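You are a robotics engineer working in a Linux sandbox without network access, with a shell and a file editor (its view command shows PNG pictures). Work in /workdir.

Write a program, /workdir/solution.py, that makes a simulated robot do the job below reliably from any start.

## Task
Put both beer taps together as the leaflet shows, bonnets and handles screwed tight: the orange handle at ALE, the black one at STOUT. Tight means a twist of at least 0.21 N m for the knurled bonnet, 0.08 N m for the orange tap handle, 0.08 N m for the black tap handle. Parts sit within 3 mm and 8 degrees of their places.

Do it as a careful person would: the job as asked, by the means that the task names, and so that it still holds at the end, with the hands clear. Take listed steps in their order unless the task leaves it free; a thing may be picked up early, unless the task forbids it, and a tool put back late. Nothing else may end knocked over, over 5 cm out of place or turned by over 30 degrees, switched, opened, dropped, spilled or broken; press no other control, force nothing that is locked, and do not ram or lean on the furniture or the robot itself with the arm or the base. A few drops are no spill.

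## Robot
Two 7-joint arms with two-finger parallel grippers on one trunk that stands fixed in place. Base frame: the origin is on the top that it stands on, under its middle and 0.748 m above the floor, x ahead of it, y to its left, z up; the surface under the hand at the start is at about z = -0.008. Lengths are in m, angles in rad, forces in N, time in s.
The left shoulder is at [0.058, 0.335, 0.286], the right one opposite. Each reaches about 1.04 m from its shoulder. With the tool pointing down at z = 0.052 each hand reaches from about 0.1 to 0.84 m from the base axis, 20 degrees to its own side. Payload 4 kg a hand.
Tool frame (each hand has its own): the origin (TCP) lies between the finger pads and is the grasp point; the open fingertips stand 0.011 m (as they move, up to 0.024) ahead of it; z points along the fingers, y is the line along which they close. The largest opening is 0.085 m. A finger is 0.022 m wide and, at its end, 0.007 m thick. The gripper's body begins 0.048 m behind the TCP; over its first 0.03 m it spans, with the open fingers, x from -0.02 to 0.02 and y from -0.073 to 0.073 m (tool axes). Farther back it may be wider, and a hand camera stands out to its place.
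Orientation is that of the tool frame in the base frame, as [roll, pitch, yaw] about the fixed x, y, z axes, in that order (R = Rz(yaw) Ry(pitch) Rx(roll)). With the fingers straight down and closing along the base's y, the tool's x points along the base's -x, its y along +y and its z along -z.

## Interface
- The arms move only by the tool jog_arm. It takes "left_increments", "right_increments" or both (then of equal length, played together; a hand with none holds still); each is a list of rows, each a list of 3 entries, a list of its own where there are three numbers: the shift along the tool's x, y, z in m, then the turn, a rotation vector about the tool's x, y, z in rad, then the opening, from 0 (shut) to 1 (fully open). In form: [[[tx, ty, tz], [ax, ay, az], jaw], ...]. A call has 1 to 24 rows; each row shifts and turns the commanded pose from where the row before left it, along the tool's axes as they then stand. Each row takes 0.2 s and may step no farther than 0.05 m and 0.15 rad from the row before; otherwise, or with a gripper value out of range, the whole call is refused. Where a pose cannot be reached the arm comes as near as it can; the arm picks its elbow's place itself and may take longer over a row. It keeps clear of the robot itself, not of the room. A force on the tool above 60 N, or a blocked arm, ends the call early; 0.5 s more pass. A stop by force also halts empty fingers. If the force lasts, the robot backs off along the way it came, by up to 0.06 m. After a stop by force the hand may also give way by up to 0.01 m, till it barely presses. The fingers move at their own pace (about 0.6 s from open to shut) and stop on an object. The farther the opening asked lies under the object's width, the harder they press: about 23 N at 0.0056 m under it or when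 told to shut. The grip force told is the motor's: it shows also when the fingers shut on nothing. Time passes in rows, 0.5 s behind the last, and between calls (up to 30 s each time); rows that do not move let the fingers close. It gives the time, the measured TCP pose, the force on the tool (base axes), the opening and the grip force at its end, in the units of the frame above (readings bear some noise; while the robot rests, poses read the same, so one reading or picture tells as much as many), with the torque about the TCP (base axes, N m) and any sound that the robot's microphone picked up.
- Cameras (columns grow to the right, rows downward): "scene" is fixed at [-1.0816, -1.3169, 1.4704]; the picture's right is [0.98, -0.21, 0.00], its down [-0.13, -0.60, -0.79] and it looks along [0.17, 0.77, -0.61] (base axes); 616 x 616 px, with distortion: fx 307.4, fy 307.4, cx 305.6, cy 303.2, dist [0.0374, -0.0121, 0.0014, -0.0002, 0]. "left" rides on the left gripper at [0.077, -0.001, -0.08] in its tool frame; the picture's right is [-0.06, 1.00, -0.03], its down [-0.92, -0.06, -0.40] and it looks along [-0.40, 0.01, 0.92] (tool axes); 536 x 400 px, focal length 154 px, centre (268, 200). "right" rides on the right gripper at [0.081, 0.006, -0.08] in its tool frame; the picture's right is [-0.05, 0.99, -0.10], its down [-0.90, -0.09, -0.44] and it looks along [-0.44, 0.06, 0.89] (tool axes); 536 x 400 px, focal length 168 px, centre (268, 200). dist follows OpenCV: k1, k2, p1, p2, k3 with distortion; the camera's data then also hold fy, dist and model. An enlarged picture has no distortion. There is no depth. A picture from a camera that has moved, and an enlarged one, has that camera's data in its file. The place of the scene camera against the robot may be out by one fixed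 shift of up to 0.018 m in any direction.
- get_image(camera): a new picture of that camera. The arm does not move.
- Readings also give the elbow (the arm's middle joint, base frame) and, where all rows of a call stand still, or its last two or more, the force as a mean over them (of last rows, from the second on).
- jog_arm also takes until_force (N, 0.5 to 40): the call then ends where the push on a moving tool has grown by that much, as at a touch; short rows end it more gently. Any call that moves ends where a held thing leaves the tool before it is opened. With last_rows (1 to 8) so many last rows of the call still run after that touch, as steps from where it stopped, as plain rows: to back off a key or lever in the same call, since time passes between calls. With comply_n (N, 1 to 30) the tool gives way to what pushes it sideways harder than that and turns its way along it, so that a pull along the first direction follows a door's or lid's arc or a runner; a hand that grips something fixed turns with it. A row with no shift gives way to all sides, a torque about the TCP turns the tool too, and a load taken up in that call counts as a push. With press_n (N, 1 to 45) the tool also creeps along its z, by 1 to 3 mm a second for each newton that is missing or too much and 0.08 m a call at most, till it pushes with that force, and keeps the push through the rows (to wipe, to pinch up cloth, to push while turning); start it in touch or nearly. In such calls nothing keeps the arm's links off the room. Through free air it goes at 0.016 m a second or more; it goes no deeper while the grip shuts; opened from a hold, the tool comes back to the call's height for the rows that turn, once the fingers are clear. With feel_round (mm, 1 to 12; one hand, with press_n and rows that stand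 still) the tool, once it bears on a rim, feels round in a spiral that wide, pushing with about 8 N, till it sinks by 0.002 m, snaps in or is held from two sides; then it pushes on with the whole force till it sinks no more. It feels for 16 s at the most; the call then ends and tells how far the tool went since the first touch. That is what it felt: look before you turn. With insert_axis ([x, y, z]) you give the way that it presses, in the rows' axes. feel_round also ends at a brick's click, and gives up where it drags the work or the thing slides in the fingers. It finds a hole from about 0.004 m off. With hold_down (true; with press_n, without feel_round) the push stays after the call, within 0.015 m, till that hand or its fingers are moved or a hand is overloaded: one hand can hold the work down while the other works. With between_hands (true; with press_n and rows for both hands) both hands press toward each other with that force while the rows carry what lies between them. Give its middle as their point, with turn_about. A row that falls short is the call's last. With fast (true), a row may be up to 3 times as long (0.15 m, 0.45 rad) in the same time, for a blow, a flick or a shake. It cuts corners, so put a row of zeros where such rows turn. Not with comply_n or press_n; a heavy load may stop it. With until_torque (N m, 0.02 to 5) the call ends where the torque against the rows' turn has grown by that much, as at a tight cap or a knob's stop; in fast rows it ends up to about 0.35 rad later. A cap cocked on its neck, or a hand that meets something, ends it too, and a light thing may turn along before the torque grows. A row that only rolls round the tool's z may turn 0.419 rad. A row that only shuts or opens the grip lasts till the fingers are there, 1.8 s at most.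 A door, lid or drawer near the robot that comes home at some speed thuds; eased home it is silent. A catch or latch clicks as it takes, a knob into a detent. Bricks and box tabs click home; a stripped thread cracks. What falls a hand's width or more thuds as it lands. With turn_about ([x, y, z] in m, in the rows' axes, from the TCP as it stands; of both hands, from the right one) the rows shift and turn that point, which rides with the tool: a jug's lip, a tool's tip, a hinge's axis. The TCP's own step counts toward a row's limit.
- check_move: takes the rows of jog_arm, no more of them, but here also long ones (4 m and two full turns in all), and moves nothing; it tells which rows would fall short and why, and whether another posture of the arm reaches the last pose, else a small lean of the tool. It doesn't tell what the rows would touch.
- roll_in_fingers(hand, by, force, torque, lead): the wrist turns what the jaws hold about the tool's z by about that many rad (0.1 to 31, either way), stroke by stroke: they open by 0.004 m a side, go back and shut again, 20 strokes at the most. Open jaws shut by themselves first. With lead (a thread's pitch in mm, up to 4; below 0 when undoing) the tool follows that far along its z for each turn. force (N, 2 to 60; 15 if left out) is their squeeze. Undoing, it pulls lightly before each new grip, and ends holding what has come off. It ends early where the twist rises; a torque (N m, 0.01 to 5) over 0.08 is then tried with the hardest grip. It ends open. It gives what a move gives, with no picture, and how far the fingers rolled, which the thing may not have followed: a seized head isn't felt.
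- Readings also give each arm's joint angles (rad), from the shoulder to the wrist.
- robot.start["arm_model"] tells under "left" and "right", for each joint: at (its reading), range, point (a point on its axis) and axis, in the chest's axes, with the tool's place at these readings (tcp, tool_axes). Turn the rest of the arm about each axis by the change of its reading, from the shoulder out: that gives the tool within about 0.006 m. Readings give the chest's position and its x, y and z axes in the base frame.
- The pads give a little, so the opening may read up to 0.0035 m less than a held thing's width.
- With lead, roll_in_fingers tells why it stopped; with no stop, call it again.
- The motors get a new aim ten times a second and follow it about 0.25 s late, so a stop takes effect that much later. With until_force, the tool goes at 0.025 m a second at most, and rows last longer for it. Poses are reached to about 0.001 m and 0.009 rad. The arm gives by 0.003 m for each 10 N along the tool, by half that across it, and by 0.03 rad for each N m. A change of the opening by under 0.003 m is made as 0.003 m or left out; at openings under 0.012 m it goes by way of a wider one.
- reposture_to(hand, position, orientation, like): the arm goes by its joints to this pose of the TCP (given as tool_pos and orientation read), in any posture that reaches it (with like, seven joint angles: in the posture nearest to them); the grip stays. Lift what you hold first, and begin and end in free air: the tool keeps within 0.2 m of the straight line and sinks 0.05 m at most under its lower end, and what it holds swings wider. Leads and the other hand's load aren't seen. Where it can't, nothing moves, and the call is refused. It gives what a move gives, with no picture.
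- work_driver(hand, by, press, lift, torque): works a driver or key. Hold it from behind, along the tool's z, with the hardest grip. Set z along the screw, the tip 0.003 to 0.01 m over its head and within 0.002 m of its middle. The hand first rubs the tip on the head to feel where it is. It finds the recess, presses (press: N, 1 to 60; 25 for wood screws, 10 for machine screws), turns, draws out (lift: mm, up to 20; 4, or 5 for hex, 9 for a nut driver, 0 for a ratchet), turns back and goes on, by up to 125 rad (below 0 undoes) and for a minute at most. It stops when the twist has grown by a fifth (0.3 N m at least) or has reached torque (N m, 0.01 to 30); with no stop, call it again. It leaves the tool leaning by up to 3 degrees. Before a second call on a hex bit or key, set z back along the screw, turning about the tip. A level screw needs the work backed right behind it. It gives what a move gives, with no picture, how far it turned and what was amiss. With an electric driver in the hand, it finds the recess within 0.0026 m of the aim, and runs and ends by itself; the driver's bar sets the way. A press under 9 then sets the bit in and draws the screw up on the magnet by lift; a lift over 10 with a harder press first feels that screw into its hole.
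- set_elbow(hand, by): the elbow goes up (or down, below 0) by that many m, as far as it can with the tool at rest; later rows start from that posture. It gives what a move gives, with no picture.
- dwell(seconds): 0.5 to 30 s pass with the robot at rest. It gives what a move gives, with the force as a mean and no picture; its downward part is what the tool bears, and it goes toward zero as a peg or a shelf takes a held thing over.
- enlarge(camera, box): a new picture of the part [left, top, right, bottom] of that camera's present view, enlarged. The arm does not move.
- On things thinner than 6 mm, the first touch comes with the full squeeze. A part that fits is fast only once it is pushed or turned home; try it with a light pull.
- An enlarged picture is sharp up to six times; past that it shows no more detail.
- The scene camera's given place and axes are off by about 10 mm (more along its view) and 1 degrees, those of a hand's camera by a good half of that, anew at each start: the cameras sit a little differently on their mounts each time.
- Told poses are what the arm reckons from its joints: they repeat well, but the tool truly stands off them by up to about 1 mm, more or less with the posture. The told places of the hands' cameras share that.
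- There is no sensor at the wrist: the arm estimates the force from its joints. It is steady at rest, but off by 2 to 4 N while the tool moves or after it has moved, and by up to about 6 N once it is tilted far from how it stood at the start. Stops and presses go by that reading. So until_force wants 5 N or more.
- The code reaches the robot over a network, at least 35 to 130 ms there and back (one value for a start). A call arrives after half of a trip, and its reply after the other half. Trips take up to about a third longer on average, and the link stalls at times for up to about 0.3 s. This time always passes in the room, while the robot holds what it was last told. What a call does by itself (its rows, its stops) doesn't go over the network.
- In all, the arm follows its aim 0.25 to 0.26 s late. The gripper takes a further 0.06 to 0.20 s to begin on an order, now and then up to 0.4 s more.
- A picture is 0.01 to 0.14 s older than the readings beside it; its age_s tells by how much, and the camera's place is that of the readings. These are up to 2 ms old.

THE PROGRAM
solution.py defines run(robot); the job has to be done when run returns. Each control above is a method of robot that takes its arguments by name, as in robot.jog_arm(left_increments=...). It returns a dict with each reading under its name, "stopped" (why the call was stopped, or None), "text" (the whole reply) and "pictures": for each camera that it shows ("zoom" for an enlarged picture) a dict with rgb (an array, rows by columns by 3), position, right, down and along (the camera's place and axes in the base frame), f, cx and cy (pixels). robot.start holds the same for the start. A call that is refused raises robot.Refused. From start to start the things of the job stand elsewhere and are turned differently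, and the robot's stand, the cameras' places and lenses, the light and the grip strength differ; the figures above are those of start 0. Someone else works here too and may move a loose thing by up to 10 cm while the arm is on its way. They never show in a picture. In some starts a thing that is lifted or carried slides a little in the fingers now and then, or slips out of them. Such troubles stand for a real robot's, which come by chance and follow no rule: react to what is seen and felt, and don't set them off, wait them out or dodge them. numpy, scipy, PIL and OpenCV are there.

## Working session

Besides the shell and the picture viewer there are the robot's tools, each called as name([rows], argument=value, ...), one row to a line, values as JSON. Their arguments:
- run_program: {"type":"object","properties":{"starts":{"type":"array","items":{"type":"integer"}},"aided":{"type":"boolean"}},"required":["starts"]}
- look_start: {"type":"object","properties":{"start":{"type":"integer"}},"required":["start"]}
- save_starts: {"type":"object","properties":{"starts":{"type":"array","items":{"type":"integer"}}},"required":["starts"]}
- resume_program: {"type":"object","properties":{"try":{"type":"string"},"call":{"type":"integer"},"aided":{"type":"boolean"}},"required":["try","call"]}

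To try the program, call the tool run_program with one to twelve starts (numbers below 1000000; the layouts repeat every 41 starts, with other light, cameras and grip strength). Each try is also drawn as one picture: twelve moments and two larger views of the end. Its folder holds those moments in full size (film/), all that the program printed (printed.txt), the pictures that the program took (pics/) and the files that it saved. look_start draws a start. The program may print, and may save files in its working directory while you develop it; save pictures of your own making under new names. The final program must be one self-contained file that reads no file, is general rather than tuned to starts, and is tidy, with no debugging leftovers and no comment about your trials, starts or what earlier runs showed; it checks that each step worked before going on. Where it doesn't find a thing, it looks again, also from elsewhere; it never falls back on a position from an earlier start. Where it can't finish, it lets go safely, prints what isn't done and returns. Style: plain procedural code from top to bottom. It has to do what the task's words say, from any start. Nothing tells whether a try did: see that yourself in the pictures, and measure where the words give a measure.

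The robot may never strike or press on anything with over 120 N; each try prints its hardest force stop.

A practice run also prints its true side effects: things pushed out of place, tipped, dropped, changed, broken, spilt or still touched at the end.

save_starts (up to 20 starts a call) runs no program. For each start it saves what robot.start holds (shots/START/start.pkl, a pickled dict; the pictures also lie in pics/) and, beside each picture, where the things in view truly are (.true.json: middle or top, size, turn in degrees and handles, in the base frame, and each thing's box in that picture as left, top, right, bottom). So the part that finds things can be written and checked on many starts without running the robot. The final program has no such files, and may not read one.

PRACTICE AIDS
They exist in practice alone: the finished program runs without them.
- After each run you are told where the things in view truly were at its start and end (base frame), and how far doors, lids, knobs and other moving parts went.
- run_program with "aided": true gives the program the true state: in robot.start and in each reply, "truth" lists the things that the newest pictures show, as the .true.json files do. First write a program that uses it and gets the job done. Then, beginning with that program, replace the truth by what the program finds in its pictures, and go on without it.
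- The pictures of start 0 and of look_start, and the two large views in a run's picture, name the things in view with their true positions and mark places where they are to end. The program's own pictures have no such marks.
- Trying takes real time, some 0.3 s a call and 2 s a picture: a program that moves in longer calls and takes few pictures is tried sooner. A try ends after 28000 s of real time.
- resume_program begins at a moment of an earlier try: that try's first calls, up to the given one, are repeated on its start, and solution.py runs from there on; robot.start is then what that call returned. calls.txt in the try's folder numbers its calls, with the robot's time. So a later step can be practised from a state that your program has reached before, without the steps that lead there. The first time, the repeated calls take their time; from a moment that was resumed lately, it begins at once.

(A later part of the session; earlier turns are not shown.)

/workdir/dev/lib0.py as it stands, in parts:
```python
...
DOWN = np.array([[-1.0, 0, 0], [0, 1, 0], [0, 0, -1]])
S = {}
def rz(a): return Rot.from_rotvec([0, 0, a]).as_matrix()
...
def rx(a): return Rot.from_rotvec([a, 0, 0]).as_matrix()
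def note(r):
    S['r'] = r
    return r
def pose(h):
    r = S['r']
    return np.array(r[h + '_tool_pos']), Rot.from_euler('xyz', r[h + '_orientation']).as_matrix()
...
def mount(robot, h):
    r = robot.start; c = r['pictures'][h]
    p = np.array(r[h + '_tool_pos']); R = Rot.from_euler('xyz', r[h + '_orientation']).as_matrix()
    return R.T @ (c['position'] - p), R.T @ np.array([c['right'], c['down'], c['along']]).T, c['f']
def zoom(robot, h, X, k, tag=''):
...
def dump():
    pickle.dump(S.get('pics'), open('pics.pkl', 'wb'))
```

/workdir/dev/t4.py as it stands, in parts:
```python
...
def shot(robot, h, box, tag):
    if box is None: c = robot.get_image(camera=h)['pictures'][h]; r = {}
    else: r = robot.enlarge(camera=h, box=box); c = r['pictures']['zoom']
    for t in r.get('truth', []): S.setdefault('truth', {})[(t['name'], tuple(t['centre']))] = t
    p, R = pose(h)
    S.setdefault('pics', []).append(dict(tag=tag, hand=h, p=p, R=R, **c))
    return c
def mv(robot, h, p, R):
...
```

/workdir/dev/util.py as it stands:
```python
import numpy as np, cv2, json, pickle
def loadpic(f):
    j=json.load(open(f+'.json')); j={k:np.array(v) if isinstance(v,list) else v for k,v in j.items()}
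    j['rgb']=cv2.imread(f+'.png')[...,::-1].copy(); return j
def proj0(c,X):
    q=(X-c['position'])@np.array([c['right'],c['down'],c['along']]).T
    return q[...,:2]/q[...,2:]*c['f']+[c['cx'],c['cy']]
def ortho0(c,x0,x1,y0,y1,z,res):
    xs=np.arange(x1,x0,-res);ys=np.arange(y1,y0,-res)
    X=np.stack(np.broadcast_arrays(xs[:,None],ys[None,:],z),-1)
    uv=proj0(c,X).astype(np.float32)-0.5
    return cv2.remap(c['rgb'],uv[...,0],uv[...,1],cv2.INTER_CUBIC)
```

run_program(starts=[0,1,2,3], aided=true)

```text
start 0: the program ran to its end; ended at 85 s after 68 calls; force stops 0; side effects: none; picture: runs/007_start0/film.png
truly, at the start (base frame, m): tap lever middle [0.409, 0.261, 0.029], turned 68.0 degrees; bearing washer middle [0.357, 0.292, 0.02], turned -117.0 degrees; brass collar middle [0.294, 0.327, -0.003], turned 1.0 degrees; tap lever middle [0.374, -0.293, 0.029], turned 78.0 degrees; bearing washer middle [0.317, -0.271, 0.02], turned -116.0 degrees; brass collar middle [0.344, -0.057, -0.003], turned -145.0 degrees; knurled bonnet middle [0.185, 0.22, 0.0], turned -23.0 degrees; orange tap handle middle [0.503, -0.368, 0.004], turned -4.0 degrees; black tap handle middle [0.444, 0.143, 0.004], turned -170.0 degrees; tap leaflet middle [0.571, -0.06, 0.126], turned -97.0 degrees; drying board middle [0.364, 0.23, 0.007], turned -112.0 degrees; drying board middle [0.335, -0.331, 0.007], turned -102.0 degrees
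truly, at the end (base frame, m): tap lever middle [0.409, 0.261, 0.029], turned 68.0 degrees; bearing washer middle [0.357, 0.292, 0.02], turned -117.0 degrees; brass collar middle [0.294, 0.327, -0.003], turned 1.0 degrees; tap lever middle [0.374, -0.293, 0.029], turned 78.0 degrees; bearing washer middle [0.317, -0.271, 0.02], turned -116.0 degrees; brass collar middle [0.344, -0.057, -0.003], turned -145.0 degrees; knurled bonnet middle [0.185, 0.22, 0.0], turned -23.0 degrees; orange tap handle middle [0.503, -0.368, 0.004], turned -4.0 degrees; knurled bonnet middle [0.151, -0.272, 0.0], turned -36.0 degrees; black tap handle middle [0.444, 0.143, 0.004], turned -170.0 degrees; drying board middle [0.335, -0.331, 0.007], turned -102.0 degrees; drying board middle [0.364, 0.23, 0.007], turned -112.0 degrees
label 0.7894143 [ 0.19  -0.056 -0.002] 6.23

start 1: the program ran to its end; ended at 67 s after 68 calls; force stops 0; side effects: none; picture: runs/007_start1/film.png
truly, at the start (base frame, m): brass collar middle [0.316, -0.096, 0.001], turned 175.0 degrees; tap lever middle [0.297, -0.249, 0.035], turned 97.0 degrees; bearing washer middle [0.233, -0.246, 0.026], turned -83.0 degrees; orange tap handle middle [0.391, -0.272, 0.009], turned -138.0 degrees; knurled bonnet middle [0.224, -0.194, 0.01], turned 64.0 degrees; black tap handle middle [0.165, 0.061, 0.009], turned 94.0 degrees; tap leaflet middle [0.537, -0.114, 0.125], turned -94.0 degrees; drying board middle [0.271, -0.3, 0.012], turned -83.0 degrees
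truly, at the end (base frame, m): tap lever middle [0.15, 0.212, 0.035], turned -95.0 degrees; bearing washer middle [0.09, 0.234, 0.026], turned -91.0 degrees; brass collar middle [0.316, -0.096, 0.001], turned 175.0 degrees; tap lever middle [0.297, -0.249, 0.035], turned 97.0 degrees; bearing washer middle [0.233, -0.246, 0.026], turned -83.0 degrees; brass collar middle [0.089, -0.128, 0.001], turned 12.0 degrees; knurled bonnet middle [0.079, 0.17, 0.024], turned -24.0 degrees; orange tap handle middle [0.391, -0.272, 0.009], turned -138.0 degrees; knurled bonnet middle [0.224, -0.194, 0.01], turned 64.0 degrees; black tap handle middle [0.165, 0.061, 0.009], turned 94.0 degrees; drying board middle [0.271, -0.3, 0.012], turned -83.0 degrees; tap leaflet middle [0.537, -0.114, 0.125], turned -94.0 degrees; drying board middle [0.111, 0.171, 0.012], turned -100.0 degrees
label 1.3167043 [ 0.088 -0.028 -0.002] 3.9200000000000004
left [ 0.043 -0.061  0.234] short [0.014 0.103] [1.415, 0.461, -0.204, 1.566, 0.035, 1.396, -1.363] None
right [0.16  0.009 0.184] short [0.138 0.215] [1.892, 0.956, 1.922, 1.777, -0.89, 1.726, -2.826] None
right [ 0.179 -0.113  0.219] short [0.092 0.586] [1.791, 1.215, 2.306, 2.033, -0.979, 2.049, -2.717] None
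right [ 0.167 -0.106  0.194] short [0.105 1.765] [1.791, 1.216, 2.302, 2.03, -0.977, 2.049, -2.717] None
right [0.043 0.003 0.236] short [0.203 2.971] [1.791, 1.216, 2.302, 2.03, -0.977, 2.049, -2.717] None
right [0.074 0.039 0.184] short [0.197 2.222] [1.791, 1.216, 2.302, 2.03, -0.977, 2.049, -2.717] None
right [ 0.139 -0.192  0.184] short [0.185 2.15 ] [1.789, 1.218, 2.307, 2.033, -0.976, 2.051, -2.728] None
right [0.194 0.046 0.184] short [0.12  0.273] [1.789, 1.218, 2.307, 2.032, -0.976, 2.051, -2.728] None

start 2: the program ran to its end; ended at 77 s after 68 calls; force stops 0; side effects: none; picture: runs/007_start2/film.png
truly, at the start (base frame, m): tap lever middle [0.267, 0.329, 0.034], turned 99.0 degrees; bearing washer middle [0.205, 0.33, 0.025], turned -92.0 degrees; brass collar middle [0.338, 0.19, 0.002], turned -140.0 degrees; tap lever middle [0.405, -0.241, 0.034], turned 69.0 degrees; bearing washer middle [0.351, -0.21, 0.025], turned 66.0 degrees; brass collar middle [0.167, -0.195, 0.002], turned 90.0 degrees; knurled bonnet middle [0.232, 0.242, 0.023], turned 35.0 degrees; orange tap handle middle [0.328, -0.377, 0.018], turned -62.0 degrees; knurled bonnet middle [0.175, -0.278, 0.005], turned -141.0 degrees; black tap handle middle [0.416, 0.15, 0.009], turned 126.0 degrees; tap leaflet middle [0.606, -0.128, 0.136], turned -101.0 degrees; drying board middle [0.36, -0.273, 0.012], turned -110.0 degrees; drying board middle [0.243, 0.279, 0.012], turned -81.0 degrees
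truly, at the end (base frame, m): tap lever middle [0.267, 0.329, 0.034], turned 99.0 degrees; bearing washer middle [0.205, 0.33, 0.025], turned -92.0 degrees; brass collar middle [0.338, 0.19, 0.002], turned -140.0 degrees; tap lever middle [0.405, -0.241, 0.034], turned 69.0 degrees; bearing washer middle [0.351, -0.21, 0.025], turned 66.0 degrees; brass collar middle [0.167, -0.195, 0.002], turned 90.0 degrees; knurled bonnet middle [0.232, 0.242, 0.023], turned 35.0 degrees; orange tap handle middle [0.328, -0.377, 0.018], turned -62.0 degrees; knurled bonnet middle [0.175, -0.278, 0.005], turned -141.0 degrees; black tap handle middle [0.416, 0.15, 0.009], turned 126.0 degrees; drying board middle [0.243, 0.279, 0.012], turned -81.0 degrees; drying board middle [0.36, -0.273, 0.012], turned -110.0 degrees
label 1.3396839 [ 0.174  0.372 -0.002] 3.3600000000000003
left [0.177 0.352 0.18 ] short [0.017 0.406] [-1.944, 0.578, -2.21, 2.52, 0.531, 1.054, 0.209] None
right [0.248 0.409 0.183] short [0.198 0.204] [1.08, 0.812, -0.147, 0.824, 0.094, 1.497, 2.25] None
right [0.266 0.286 0.217] short [0.002 0.019] [1.258, 0.675, 0.042, 1.222, -0.065, 0.96, 1.353] None
right [0.252 0.292 0.193] short [0.015 0.733] [1.358, 0.766, 0.182, 1.058, -0.103, 1.155, 0.85] None
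right [0.127 0.403 0.235] short [0.178 1.944] [1.358, 0.766, 0.182, 1.059, -0.103, 1.155, 0.852] None
right [0.159 0.442 0.183] short [0.186 3.013] [1.358, 0.766, 0.182, 1.058, -0.103, 1.155, 0.852] None
right [0.282 0.445 0.183] short [0.208 1.619] [1.443, 0.794, 0.358, 1.093, -0.262, 1.295, 0.106] None
right [ 0.3  -0.15  0.35] short [0.002 0.008] [0.833, -0.031, 0.199, 1.754, 0.0, 1.415, 2.512] None

start 3: the program ran to its end; ended at 77 s after 68 calls; force stops 1, the hardest at 74 N; side effects: none; picture: runs/007_start3/film.png
truly, at the start (base frame, m): tap lever middle [0.368, 0.217, 0.026], turned 91.0 degrees; bearing washer middle [0.312, 0.225, 0.018], turned -95.0 degrees; brass collar middle [0.401, -0.16, -0.004], turned -138.0 degrees; tap lever middle [0.214, -0.318, 0.026], turned 87.0 degrees; bearing washer middle [0.159, -0.304, 0.018], turned -109.0 degrees; brass collar middle [0.394, -0.324, -0.004], turned -102.0 degrees; knurled bonnet middle [0.204, 0.11, -0.001], turned 133.0 degrees; orange tap handle middle [0.33, -0.363, 0.003], turned 7.0 degrees; knurled bonnet middle [0.265, -0.187, -0.001], turned -48.0 degrees; black tap handle middle [0.376, 0.058, 0.003], turned 121.0 degrees; tap leaflet middle [0.589, -0.041, 0.133], turned -85.0 degrees; drying board middle [0.341, 0.174, 0.005], turned -89.0 degrees; drying board middle [0.183, -0.357, 0.005], turned -95.0 degrees
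truly, at the end (base frame, m): tap lever middle [0.368, 0.217, 0.026], turned 91.0 degrees; bearing washer middle [0.312, 0.225, 0.018], turned -95.0 degrees; brass collar middle [0.401, -0.16, -0.004], turned -138.0 degrees; tap lever middle [0.214, -0.318, 0.026], turned 87.0 degrees; bearing washer middle [0.159, -0.304, 0.018], turned -109.0 degrees; brass collar middle [0.394, -0.324, -0.004], turned -102.0 degrees; knurled bonnet middle [0.204, 0.11, -0.001], turned 133.0 degrees; orange tap handle middle [0.33, -0.363, 0.003], turned 7.0 degrees; knurled bonnet middle [0.265, -0.187, -0.001], turned -48.0 degrees; black tap handle middle [0.376, 0.058, 0.003], turned 121.0 degrees; drying board middle [0.183, -0.357, 0.005], turned -95.0 degrees; drying board middle [0.341, 0.174, 0.005], turned -89.0 degrees
label 1.4518311 [ 0.34  -0.386 -0.002] 0.35000000000000003
left [ 0.418 -0.413  0.182] short [0.192 0.193] [0.918, 0.892, -0.41, 0.571, 0.309, 1.552, 2.199] stopped in row 8 (left hand): the force on the tool passed its limit at 74 N (the readings are from after the stop); the commanded pose is now the measured one
left [ 0.43  -0.29   0.217] short [0.003 0.016] [0.927, 0.885, -0.244, 0.833, 0.187, 1.157, 1.227] None
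left [ 0.408 -0.309  0.192] short [0.009 0.254] [1.073, 1.251, 0.021, 0.038, 0.005, 1.785, 0.316] None
left [ 0.288 -0.429  0.235] short [0.178 1.454] [1.079, 1.255, 0.023, 0.028, 0.007, 1.792, 0.288] None
left [ 0.334 -0.461  0.182] short [0.172 2.464] [1.084, 1.26, 0.024, 0.021, 0.007, 1.792, 0.227] None
left [ 0.444 -0.449  0.182] short [0.164 1.348] [1.07, 1.271, 0.035, 0.035, -0.033, 1.829, 0.223] None
right [ 0.47 -0.2   0.35] short [0.017 0.066] [2.534, -0.698, 1.541, 1.391, 0.661, 1.696, 2.234] None
right [ 0.42 -0.03  0.35] short [0.012 0.009] [3.061, -0.757, 1.583, 1.293, 0.768, 1.758, 1.85] None
```

```bash
cd /workdir; ls runs; df -h . | tail -1; du -sh runs/*
```

```text
002_start1
004_start0
005_start0
006_start0
007_start0
007_start1
007_start2
007_start3
/dev/vda        252G  1.6G   80G   2% /
1.2M	runs/002_start1
8.8M	runs/004_start0
18M	runs/005_start0
4.1M	runs/006_start0
15M	runs/007_start0
15M	runs/007_start1
17M	runs/007_start2
15M	runs/007_start3
```

```bash
cd /workdir
mkdir -p src && cat > dev/lab.py <<'E'
import numpy as np, cv2, pickle, time, sys
from util import *
def label_guesses(c):
    res=0.002
    T=np.full((17,102,3),(215,205,180),np.float32)
    T[2:15,3:41]=(200,110,50);T[2:15,61:99]=(55,50,48)
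    T[5:12,10:34]=(207,150,105);T[5:12,65:95]=(125,118,105)
    T=cv2.GaussianBlur(T,(0,0),1.0)
    g=np.arange(-220,220)*res
    out=[]
    for a in np.arange(0,2*np.pi,0.08):
        u=np.array([np.cos(a),np.sin(a),0]);v=np.array([np.sin(a),-np.cos(a),0])
        X=np.array([0.3,0,-0.002])+g[None,:,None]*v-g[:,None,None]*u
        uv=(proj0(c,X)-.5).astype(np.float32)
        im=cv2.remap(c['rgb'],uv[...,0],uv[...,1],cv2.INTER_LINEAR).astype(np.float32)
        m=cv2.matchTemplate(im,T,cv2.TM_CCOEFF_NORMED)
        i=np.unravel_index(m.argmax(),m.shape)
        out.append((m[i],X[i[0]+8,i[1]+51],a))
    out.sort(key=lambda o:-o[0])
    return out
for s in range(40):
    d=pickle.load(open(f'shots/{s}/start.pkl','rb'))
    t=time.time()
    o=sorted(label_guesses(d['pictures']['left'])+label_guesses(d['pictures']['right']),key=lambda o:-o[0])
    o2=[x for x in o if np.linalg.norm(x[1]-o[0][1])>0.04]
    print(s,'%.2f'%o[0][0],o[0][1][:2].round(3),'%.2f'%((o[0][2]+np.pi)%(2*np.pi)-np.pi),'next %.2f'%o2[0][0],end=' | ' if s%2==0 else '\n')
print(time.time()-t)
E
PYTHONPATH=dev python3 dev/lab.py
```

```text
Traceback (most recent call last):
  File "/workdir/dev/lab.py", line 1, in <module>
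    import numpy as np, cv2, pickle, time, sys
ModuleNotFoundError: No module named 'cv2'
```

```bash
cd /workdir && echo $PYTHONPATH; python3 dev/lab.py
```

```text
0 0.67 [ 0.576 -0.205] -1.88 next 0.65 | 1 0.63 [ 0.687 -0.25 ] 0.16 next 0.61
2 0.74 [ 0.227 -0.017] -0.12 next 0.65 | 3 0.64 [0.365 0.12 ] 0.08 next 0.62
4 0.67 [ 0.639 -0.14 ] 2.80 next 0.62 | 5 0.85 [0.243 0.036] 0.08 next 0.65
6 0.74 [ 0.163 -0.097] 0.08 next 0.67 | 7 0.74 [ 0.244 -0.015] -0.12 next 0.63
8 0.84 [0.257 0.076] -0.12 next 0.66 | 9 0.77 [ 0.203 -0.042] 0.08 next 0.63
10 0.77 [ 0.181 -0.068] -0.12 next 0.66 | 11 0.75 [0.245 0.016] 0.08 next 0.65
12 0.69 [0.237 0.037] 0.08 next 0.64 | 13 0.65 [0.758 0.117] 2.80 next 0.65
14 0.74 [0.177 0.061] -0.04 next 0.63 | 15 0.66 [0.256 0.021] 0.08 next 0.64
16 0.65 [ 0.474 -0.275] -1.96 next 0.64 | 17 0.81 [0.196 0.012] -0.04 next 0.65
18 0.64 [0.264 0.018] 0.00 next 0.63 | 19 0.67 [0.653 0.154] 3.12 next 0.64
20 0.85 [ 0.254 -0.016] 0.00 next 0.65 | 21 0.71 [ 0.198 -0.07 ] 0.00 next 0.63
22 0.84 [0.242 0.008] -0.04 next 0.66 | 23 0.76 [ 0.247 -0.07 ] -0.12 next 0.65
24 0.64 [ 0.581 -0.205] -0.36 next 0.64 | 25 0.81 [0.264 0.082] 0.00 next 0.69
26 0.68 [0.224 0.064] 0.00 next 0.64 | 27 0.76 [0.233 0.083] 0.08 next 0.65
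28 0.72 [0.231 0.063] -0.12 next 0.68 | 29 0.69 [ 0.244 -0.012] 0.00 next 0.64
30 0.80 [ 0.22  -0.014] 0.00 next 0.66 | 31 0.73 [0.256 0.021] 0.08 next 0.65
32 0.63 [0.711 0.135] 2.64 next 0.62 | 33 0.70 [ 0.677 -0.04 ] 2.48 next 0.67
34 0.66 [ 0.65  -0.279] 2.08 next 0.65 | 35 0.65 [0.663 0.208] 2.72 next 0.64
36 0.72 [ 0.239 -0.027] -0.04 next 0.66 | 37 0.67 [ 0.788 -0.197] -2.84 next 0.64
38 0.85 [ 0.242 -0.003] -0.04 next 0.64 | 39 0.65 [0.497 0.092] -1.56 next 0.64
4.151092529296875
```

```bash
cd /workdir && sed -n '/^def shot/,/^def run/p' dev/t4.py | head -n -1 >> dev/lib0.py && cat > dev/t5.py <<'E'
def run(robot):
    note(robot.start)
    S['cmd'] = {h: pose(h) for h in ('left', 'right')}
    mv(robot,'right',[0.40,-0.10,0.18],DOWN)
    t,C,f=mount(robot,'left')
    mv(robot,'left',[0.40,0.3,0.33],rz(1.5)@DOWN)
    R=np.array([[0,0,-1],[1,0,0],[0,-1,0.]]).T
    R=rx(-1.2)@rz(1.5708)@DOWN
    mv(robot,'left',np.array([0.40,0.20,0.21])-R@t,R)
    for yaw in (0,-1.5708):
        mv(robot,'right',[0.40,-0.10,0.18],rz(yaw)@DOWN)
        zoom(robot,'left',[0.4,-0.1,0.27],2.5,yaw)
        for jaw in ((0.2,0.5) if yaw else (0.2,)):
            note(robot.jog_arm(right_increments=[[[0,0,0],[0,0,0],jaw]]))
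            zoom(robot,'left',[0.4,-0.1,0.22],5,yaw)
    mv(robot,'right',[0.35,-0.30,0.3],DOWN)
    R=rz(-0.9)@R
    mv(robot,'left',np.array([0.30,0.10,0.25]),R)
    shot(robot,'left',None,'mast')
    dump()
E
cat dev/lib0.py dev/t5.py > solution.py
```

```text
(no output)
```

run_program(starts=[2])

```text
start 2: the program ran to its end; ended at 24 s after 16 calls; force stops 0; side effects: none; picture: runs/008_start2/film.png
truly, at the start (base frame, m): tap lever middle [0.267, 0.329, 0.034], turned 99.0 degrees; bearing washer middle [0.205, 0.33, 0.025], turned -92.0 degrees; brass collar middle [0.338, 0.19, 0.002], turned -140.0 degrees; tap lever middle [0.405, -0.241, 0.034], turned 69.0 degrees; bearing washer middle [0.351, -0.21, 0.025], turned 66.0 degrees; brass collar middle [0.167, -0.195, 0.002], turned 90.0 degrees; knurled bonnet middle [0.232, 0.242, 0.023], turned 35.0 degrees; orange tap handle middle [0.328, -0.377, 0.018], turned -62.0 degrees; knurled bonnet middle [0.175, -0.278, 0.005], turned -141.0 degrees; black tap handle middle [0.416, 0.15, 0.009], turned 126.0 degrees; tap leaflet middle [0.606, -0.128, 0.136], turned -101.0 degrees; drying board middle [0.36, -0.273, 0.012], turned -110.0 degrees; drying board middle [0.243, 0.279, 0.012], turned -81.0 degrees
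truly, at the end (base frame, m): brass collar middle [0.338, 0.19, 0.002], turned -140.0 degrees; tap lever middle [0.405, -0.241, 0.034], turned 69.0 degrees; bearing washer middle [0.351, -0.21, 0.025], turned 66.0 degrees; brass collar middle [0.167, -0.195, 0.002], turned 90.0 degrees; knurled bonnet middle [0.232, 0.242, 0.023], turned 35.0 degrees; orange tap handle middle [0.328, -0.377, 0.018], turned -62.0 degrees; knurled bonnet middle [0.175, -0.278, 0.005], turned -141.0 degrees; black tap handle middle [0.416, 0.15, 0.009], turned 126.0 degrees; drying board middle [0.36, -0.273, 0.012], turned -110.0 degrees; drying board middle [0.243, 0.279, 0.012], turned -81.0 degrees; tap leaflet middle [0.606, -0.128, 0.136], turned -101.0 degrees
```

```bash
cd /workdir && cat > dev/g.py <<'E'
from util import *
P=pickle.load(open('runs/008_start2/pics.pkl','rb'))
out=[]
for c in P[:5]:
    big=c['f']<600
    res=0.0006 if big else 0.0003
    xs=(np.arange(500)-250)*res;zs=(560-np.arange(680))*res
    X=np.stack(np.broadcast_arrays(0.4+xs[None,:],-0.1,0.18+zs[:,None]),-1)
    uv=(proj0(c,X)-.5).astype(np.float32)
    im=cv2.remap(c['rgb'],uv[...,0],uv[...,1],cv2.INTER_CUBIC)
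    im=(255*(im/255.)**0.55).astype(np.uint8)[...,::-1].copy()
    st=0.02 if big else 0.01
    for i in range(-8,9):
        for j in range(-3,18):
            cv2.circle(im,(int(250+i*st/res),int(560-j*st/res)),2 if i==0 or j%5==0 else 1,(0,255,255),-1)
    out.append(im)
out.append(cv2.resize(cv2.copyMakeBorder(P[5]['rgb'][...,::-1],160,160,0,0,0),(500,680)))
cv2.imwrite('v.png',np.vstack([np.hstack(out[:3]),np.hstack(out[3:])]))
E
python3 dev/g.py
```

```text
(no output)
```

View /workdir/v.png

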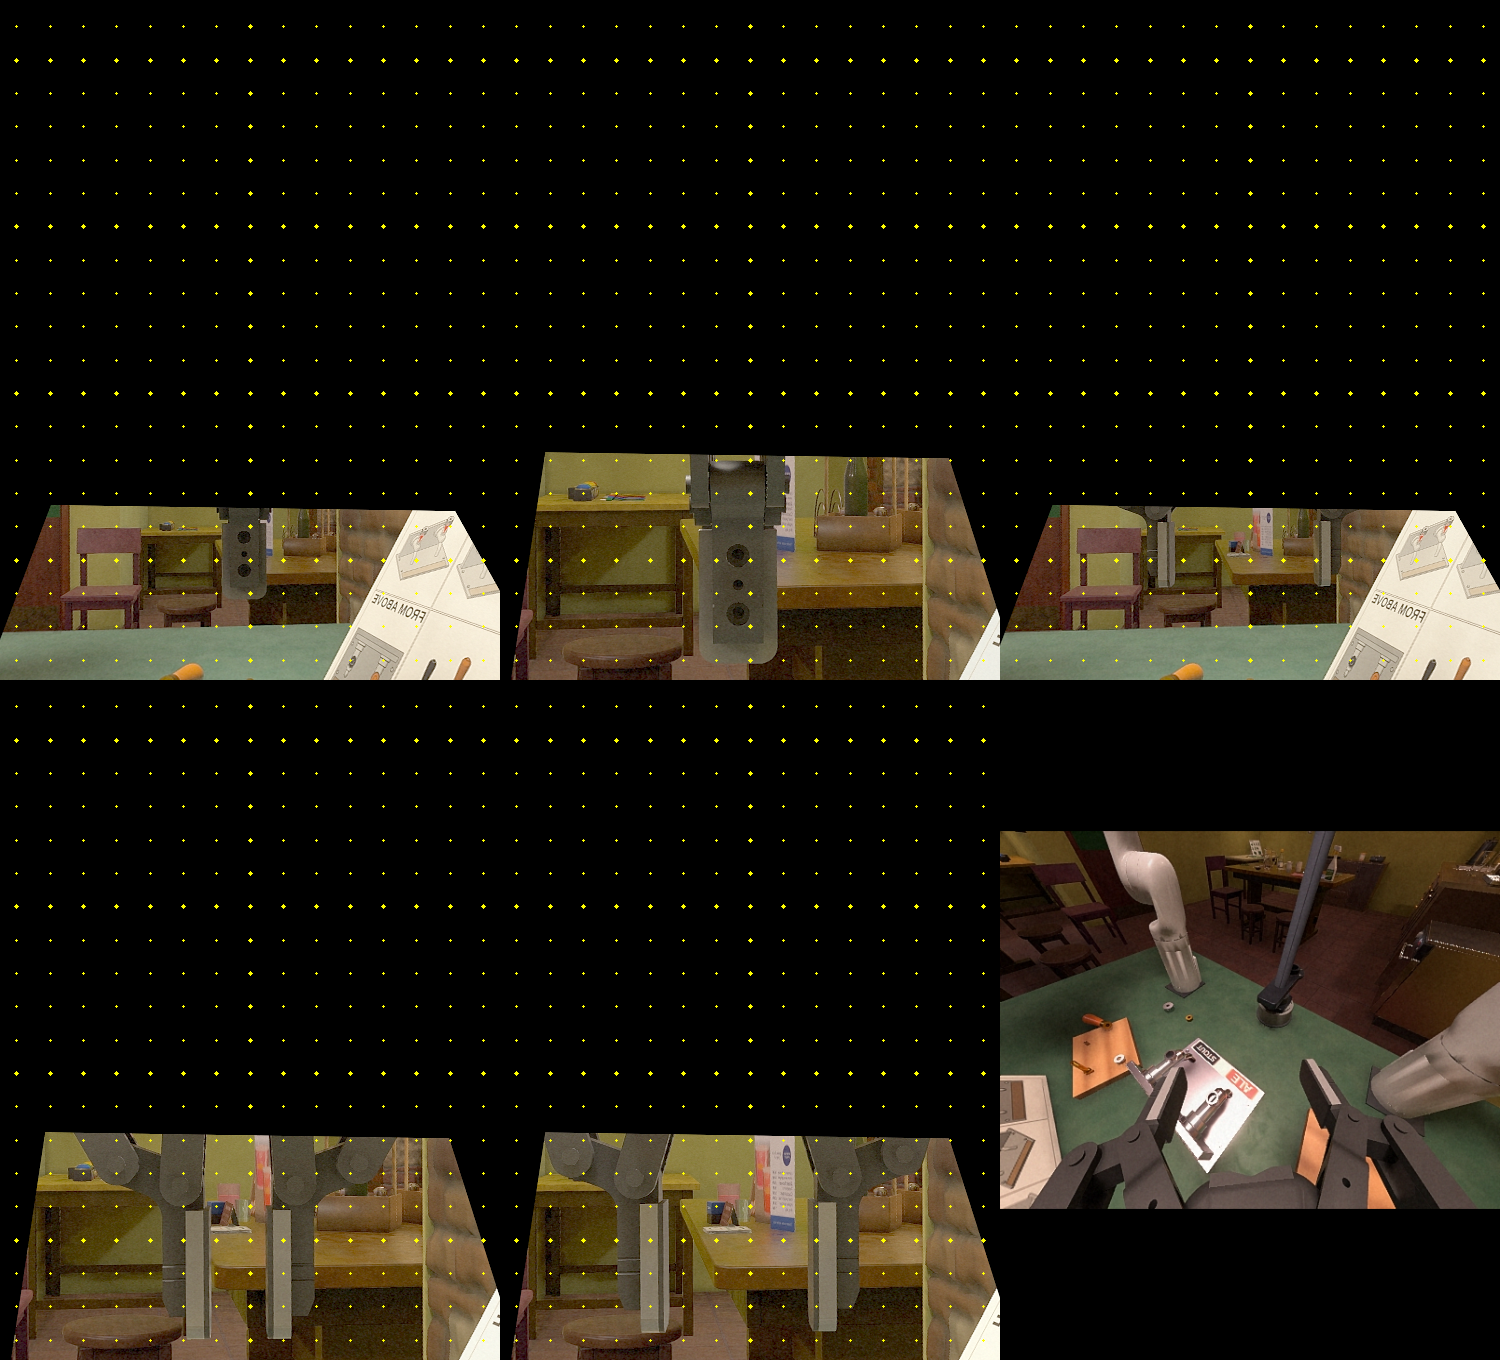

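```bash
cd /workdir && sed -i 's/R=rx(-1.2)@rz(1.5708)@DOWN/R=rx(-1.75)@rz(1.5708)@DOWN/; s/\[0.40,0.20,0.21\]/[0.40,0.20,0.30]/; s/\[0.4,-0.1,0.27\],2.5/[0.4,-0.1,0.29],2.2/; s/R=rz(-0.9)@R/R=rz(-0.7)@R/' dev/t5.py; cat dev/lib0.py dev/t5.py > solution.py
```

```text
(no output)
```

run_program(starts=[2], aided=true)

```text
start 2: the program ran to its end; ended at 24 s after 16 calls; force stops 0; side effects: none; picture: runs/009_start2/film.png
truly, at the start (base frame, m): tap lever middle [0.267, 0.329, 0.034], turned 99.0 degrees; bearing washer middle [0.205, 0.33, 0.025], turned -92.0 degrees; brass collar middle [0.338, 0.19, 0.002], turned -140.0 degrees; tap lever middle [0.405, -0.241, 0.034], turned 69.0 degrees; bearing washer middle [0.351, -0.21, 0.025], turned 66.0 degrees; brass collar middle [0.167, -0.195, 0.002], turned 90.0 degrees; knurled bonnet middle [0.232, 0.242, 0.023], turned 35.0 degrees; orange tap handle middle [0.328, -0.377, 0.018], turned -62.0 degrees; knurled bonnet middle [0.175, -0.278, 0.005], turned -141.0 degrees; black tap handle middle [0.416, 0.15, 0.009], turned 126.0 degrees; tap leaflet middle [0.606, -0.128, 0.136], turned -101.0 degrees; drying board middle [0.36, -0.273, 0.012], turned -110.0 degrees; drying board middle [0.243, 0.279, 0.012], turned -81.0 degrees
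truly, at the end (base frame, m): brass collar middle [0.338, 0.19, 0.002], turned -140.0 degrees; tap lever middle [0.405, -0.241, 0.034], turned 69.0 degrees; bearing washer middle [0.351, -0.21, 0.025], turned 66.0 degrees; brass collar middle [0.167, -0.195, 0.002], turned 90.0 degrees; knurled bonnet middle [0.232, 0.242, 0.023], turned 35.0 degrees; orange tap handle middle [0.328, -0.377, 0.018], turned -62.0 degrees; knurled bonnet middle [0.175, -0.278, 0.005], turned -141.0 degrees; black tap handle middle [0.416, 0.15, 0.009], turned 126.0 degrees; drying board middle [0.36, -0.273, 0.012], turned -110.0 degrees; drying board middle [0.243, 0.279, 0.012], turned -81.0 degrees; tap leaflet middle [0.606, -0.128, 0.136], turned -101.0 degrees
```

```bash
cd /workdir && sed -i 's/008_start2/009_start2/; s/np.vstack(\[np.hstack(out\[:3\]),np.hstack(out\[3:\])\])/np.hstack([out[0],out[2],out[3]])/' dev/g.py && python3 dev/g.py; python3 - <<'E'
import sys;sys.path.insert(0,'dev')
from util import *
c=pickle.load(open('runs/009_start2/pics.pkl','rb'))[5]
c2=loadpic('runs/004_start0/pics/021_zoom')
o=[]
for c in (c,c2):
    res=0.002
    xs=(np.arange(250)-125)*res;zs=(500-np.arange(520))*res
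    X=np.stack(np.broadcast_arrays(xs[None,:],0,zs[:,None]),-1)
    uv=(proj0(c,X)-.5).astype(np.float32)
    im=cv2.remap(c['rgb'],uv[...,0],uv[...,1],cv2.INTER_CUBIC)
    im=(255*(im/255.)**0.55).astype(np.uint8)[...,::-1].copy()
    for i in range(-4,5):
        for j in range(20): cv2.circle(im,(125+i*25,500-j*25),2 if i==0 else 1,(0,255,255),-1)
    o.append(cv2.copyMakeBorder(im,0,160,0,0,0))
cv2.imwrite('v.png',np.hstack([cv2.imread('v.png')]+o))
E
```

```text
(no output)
```

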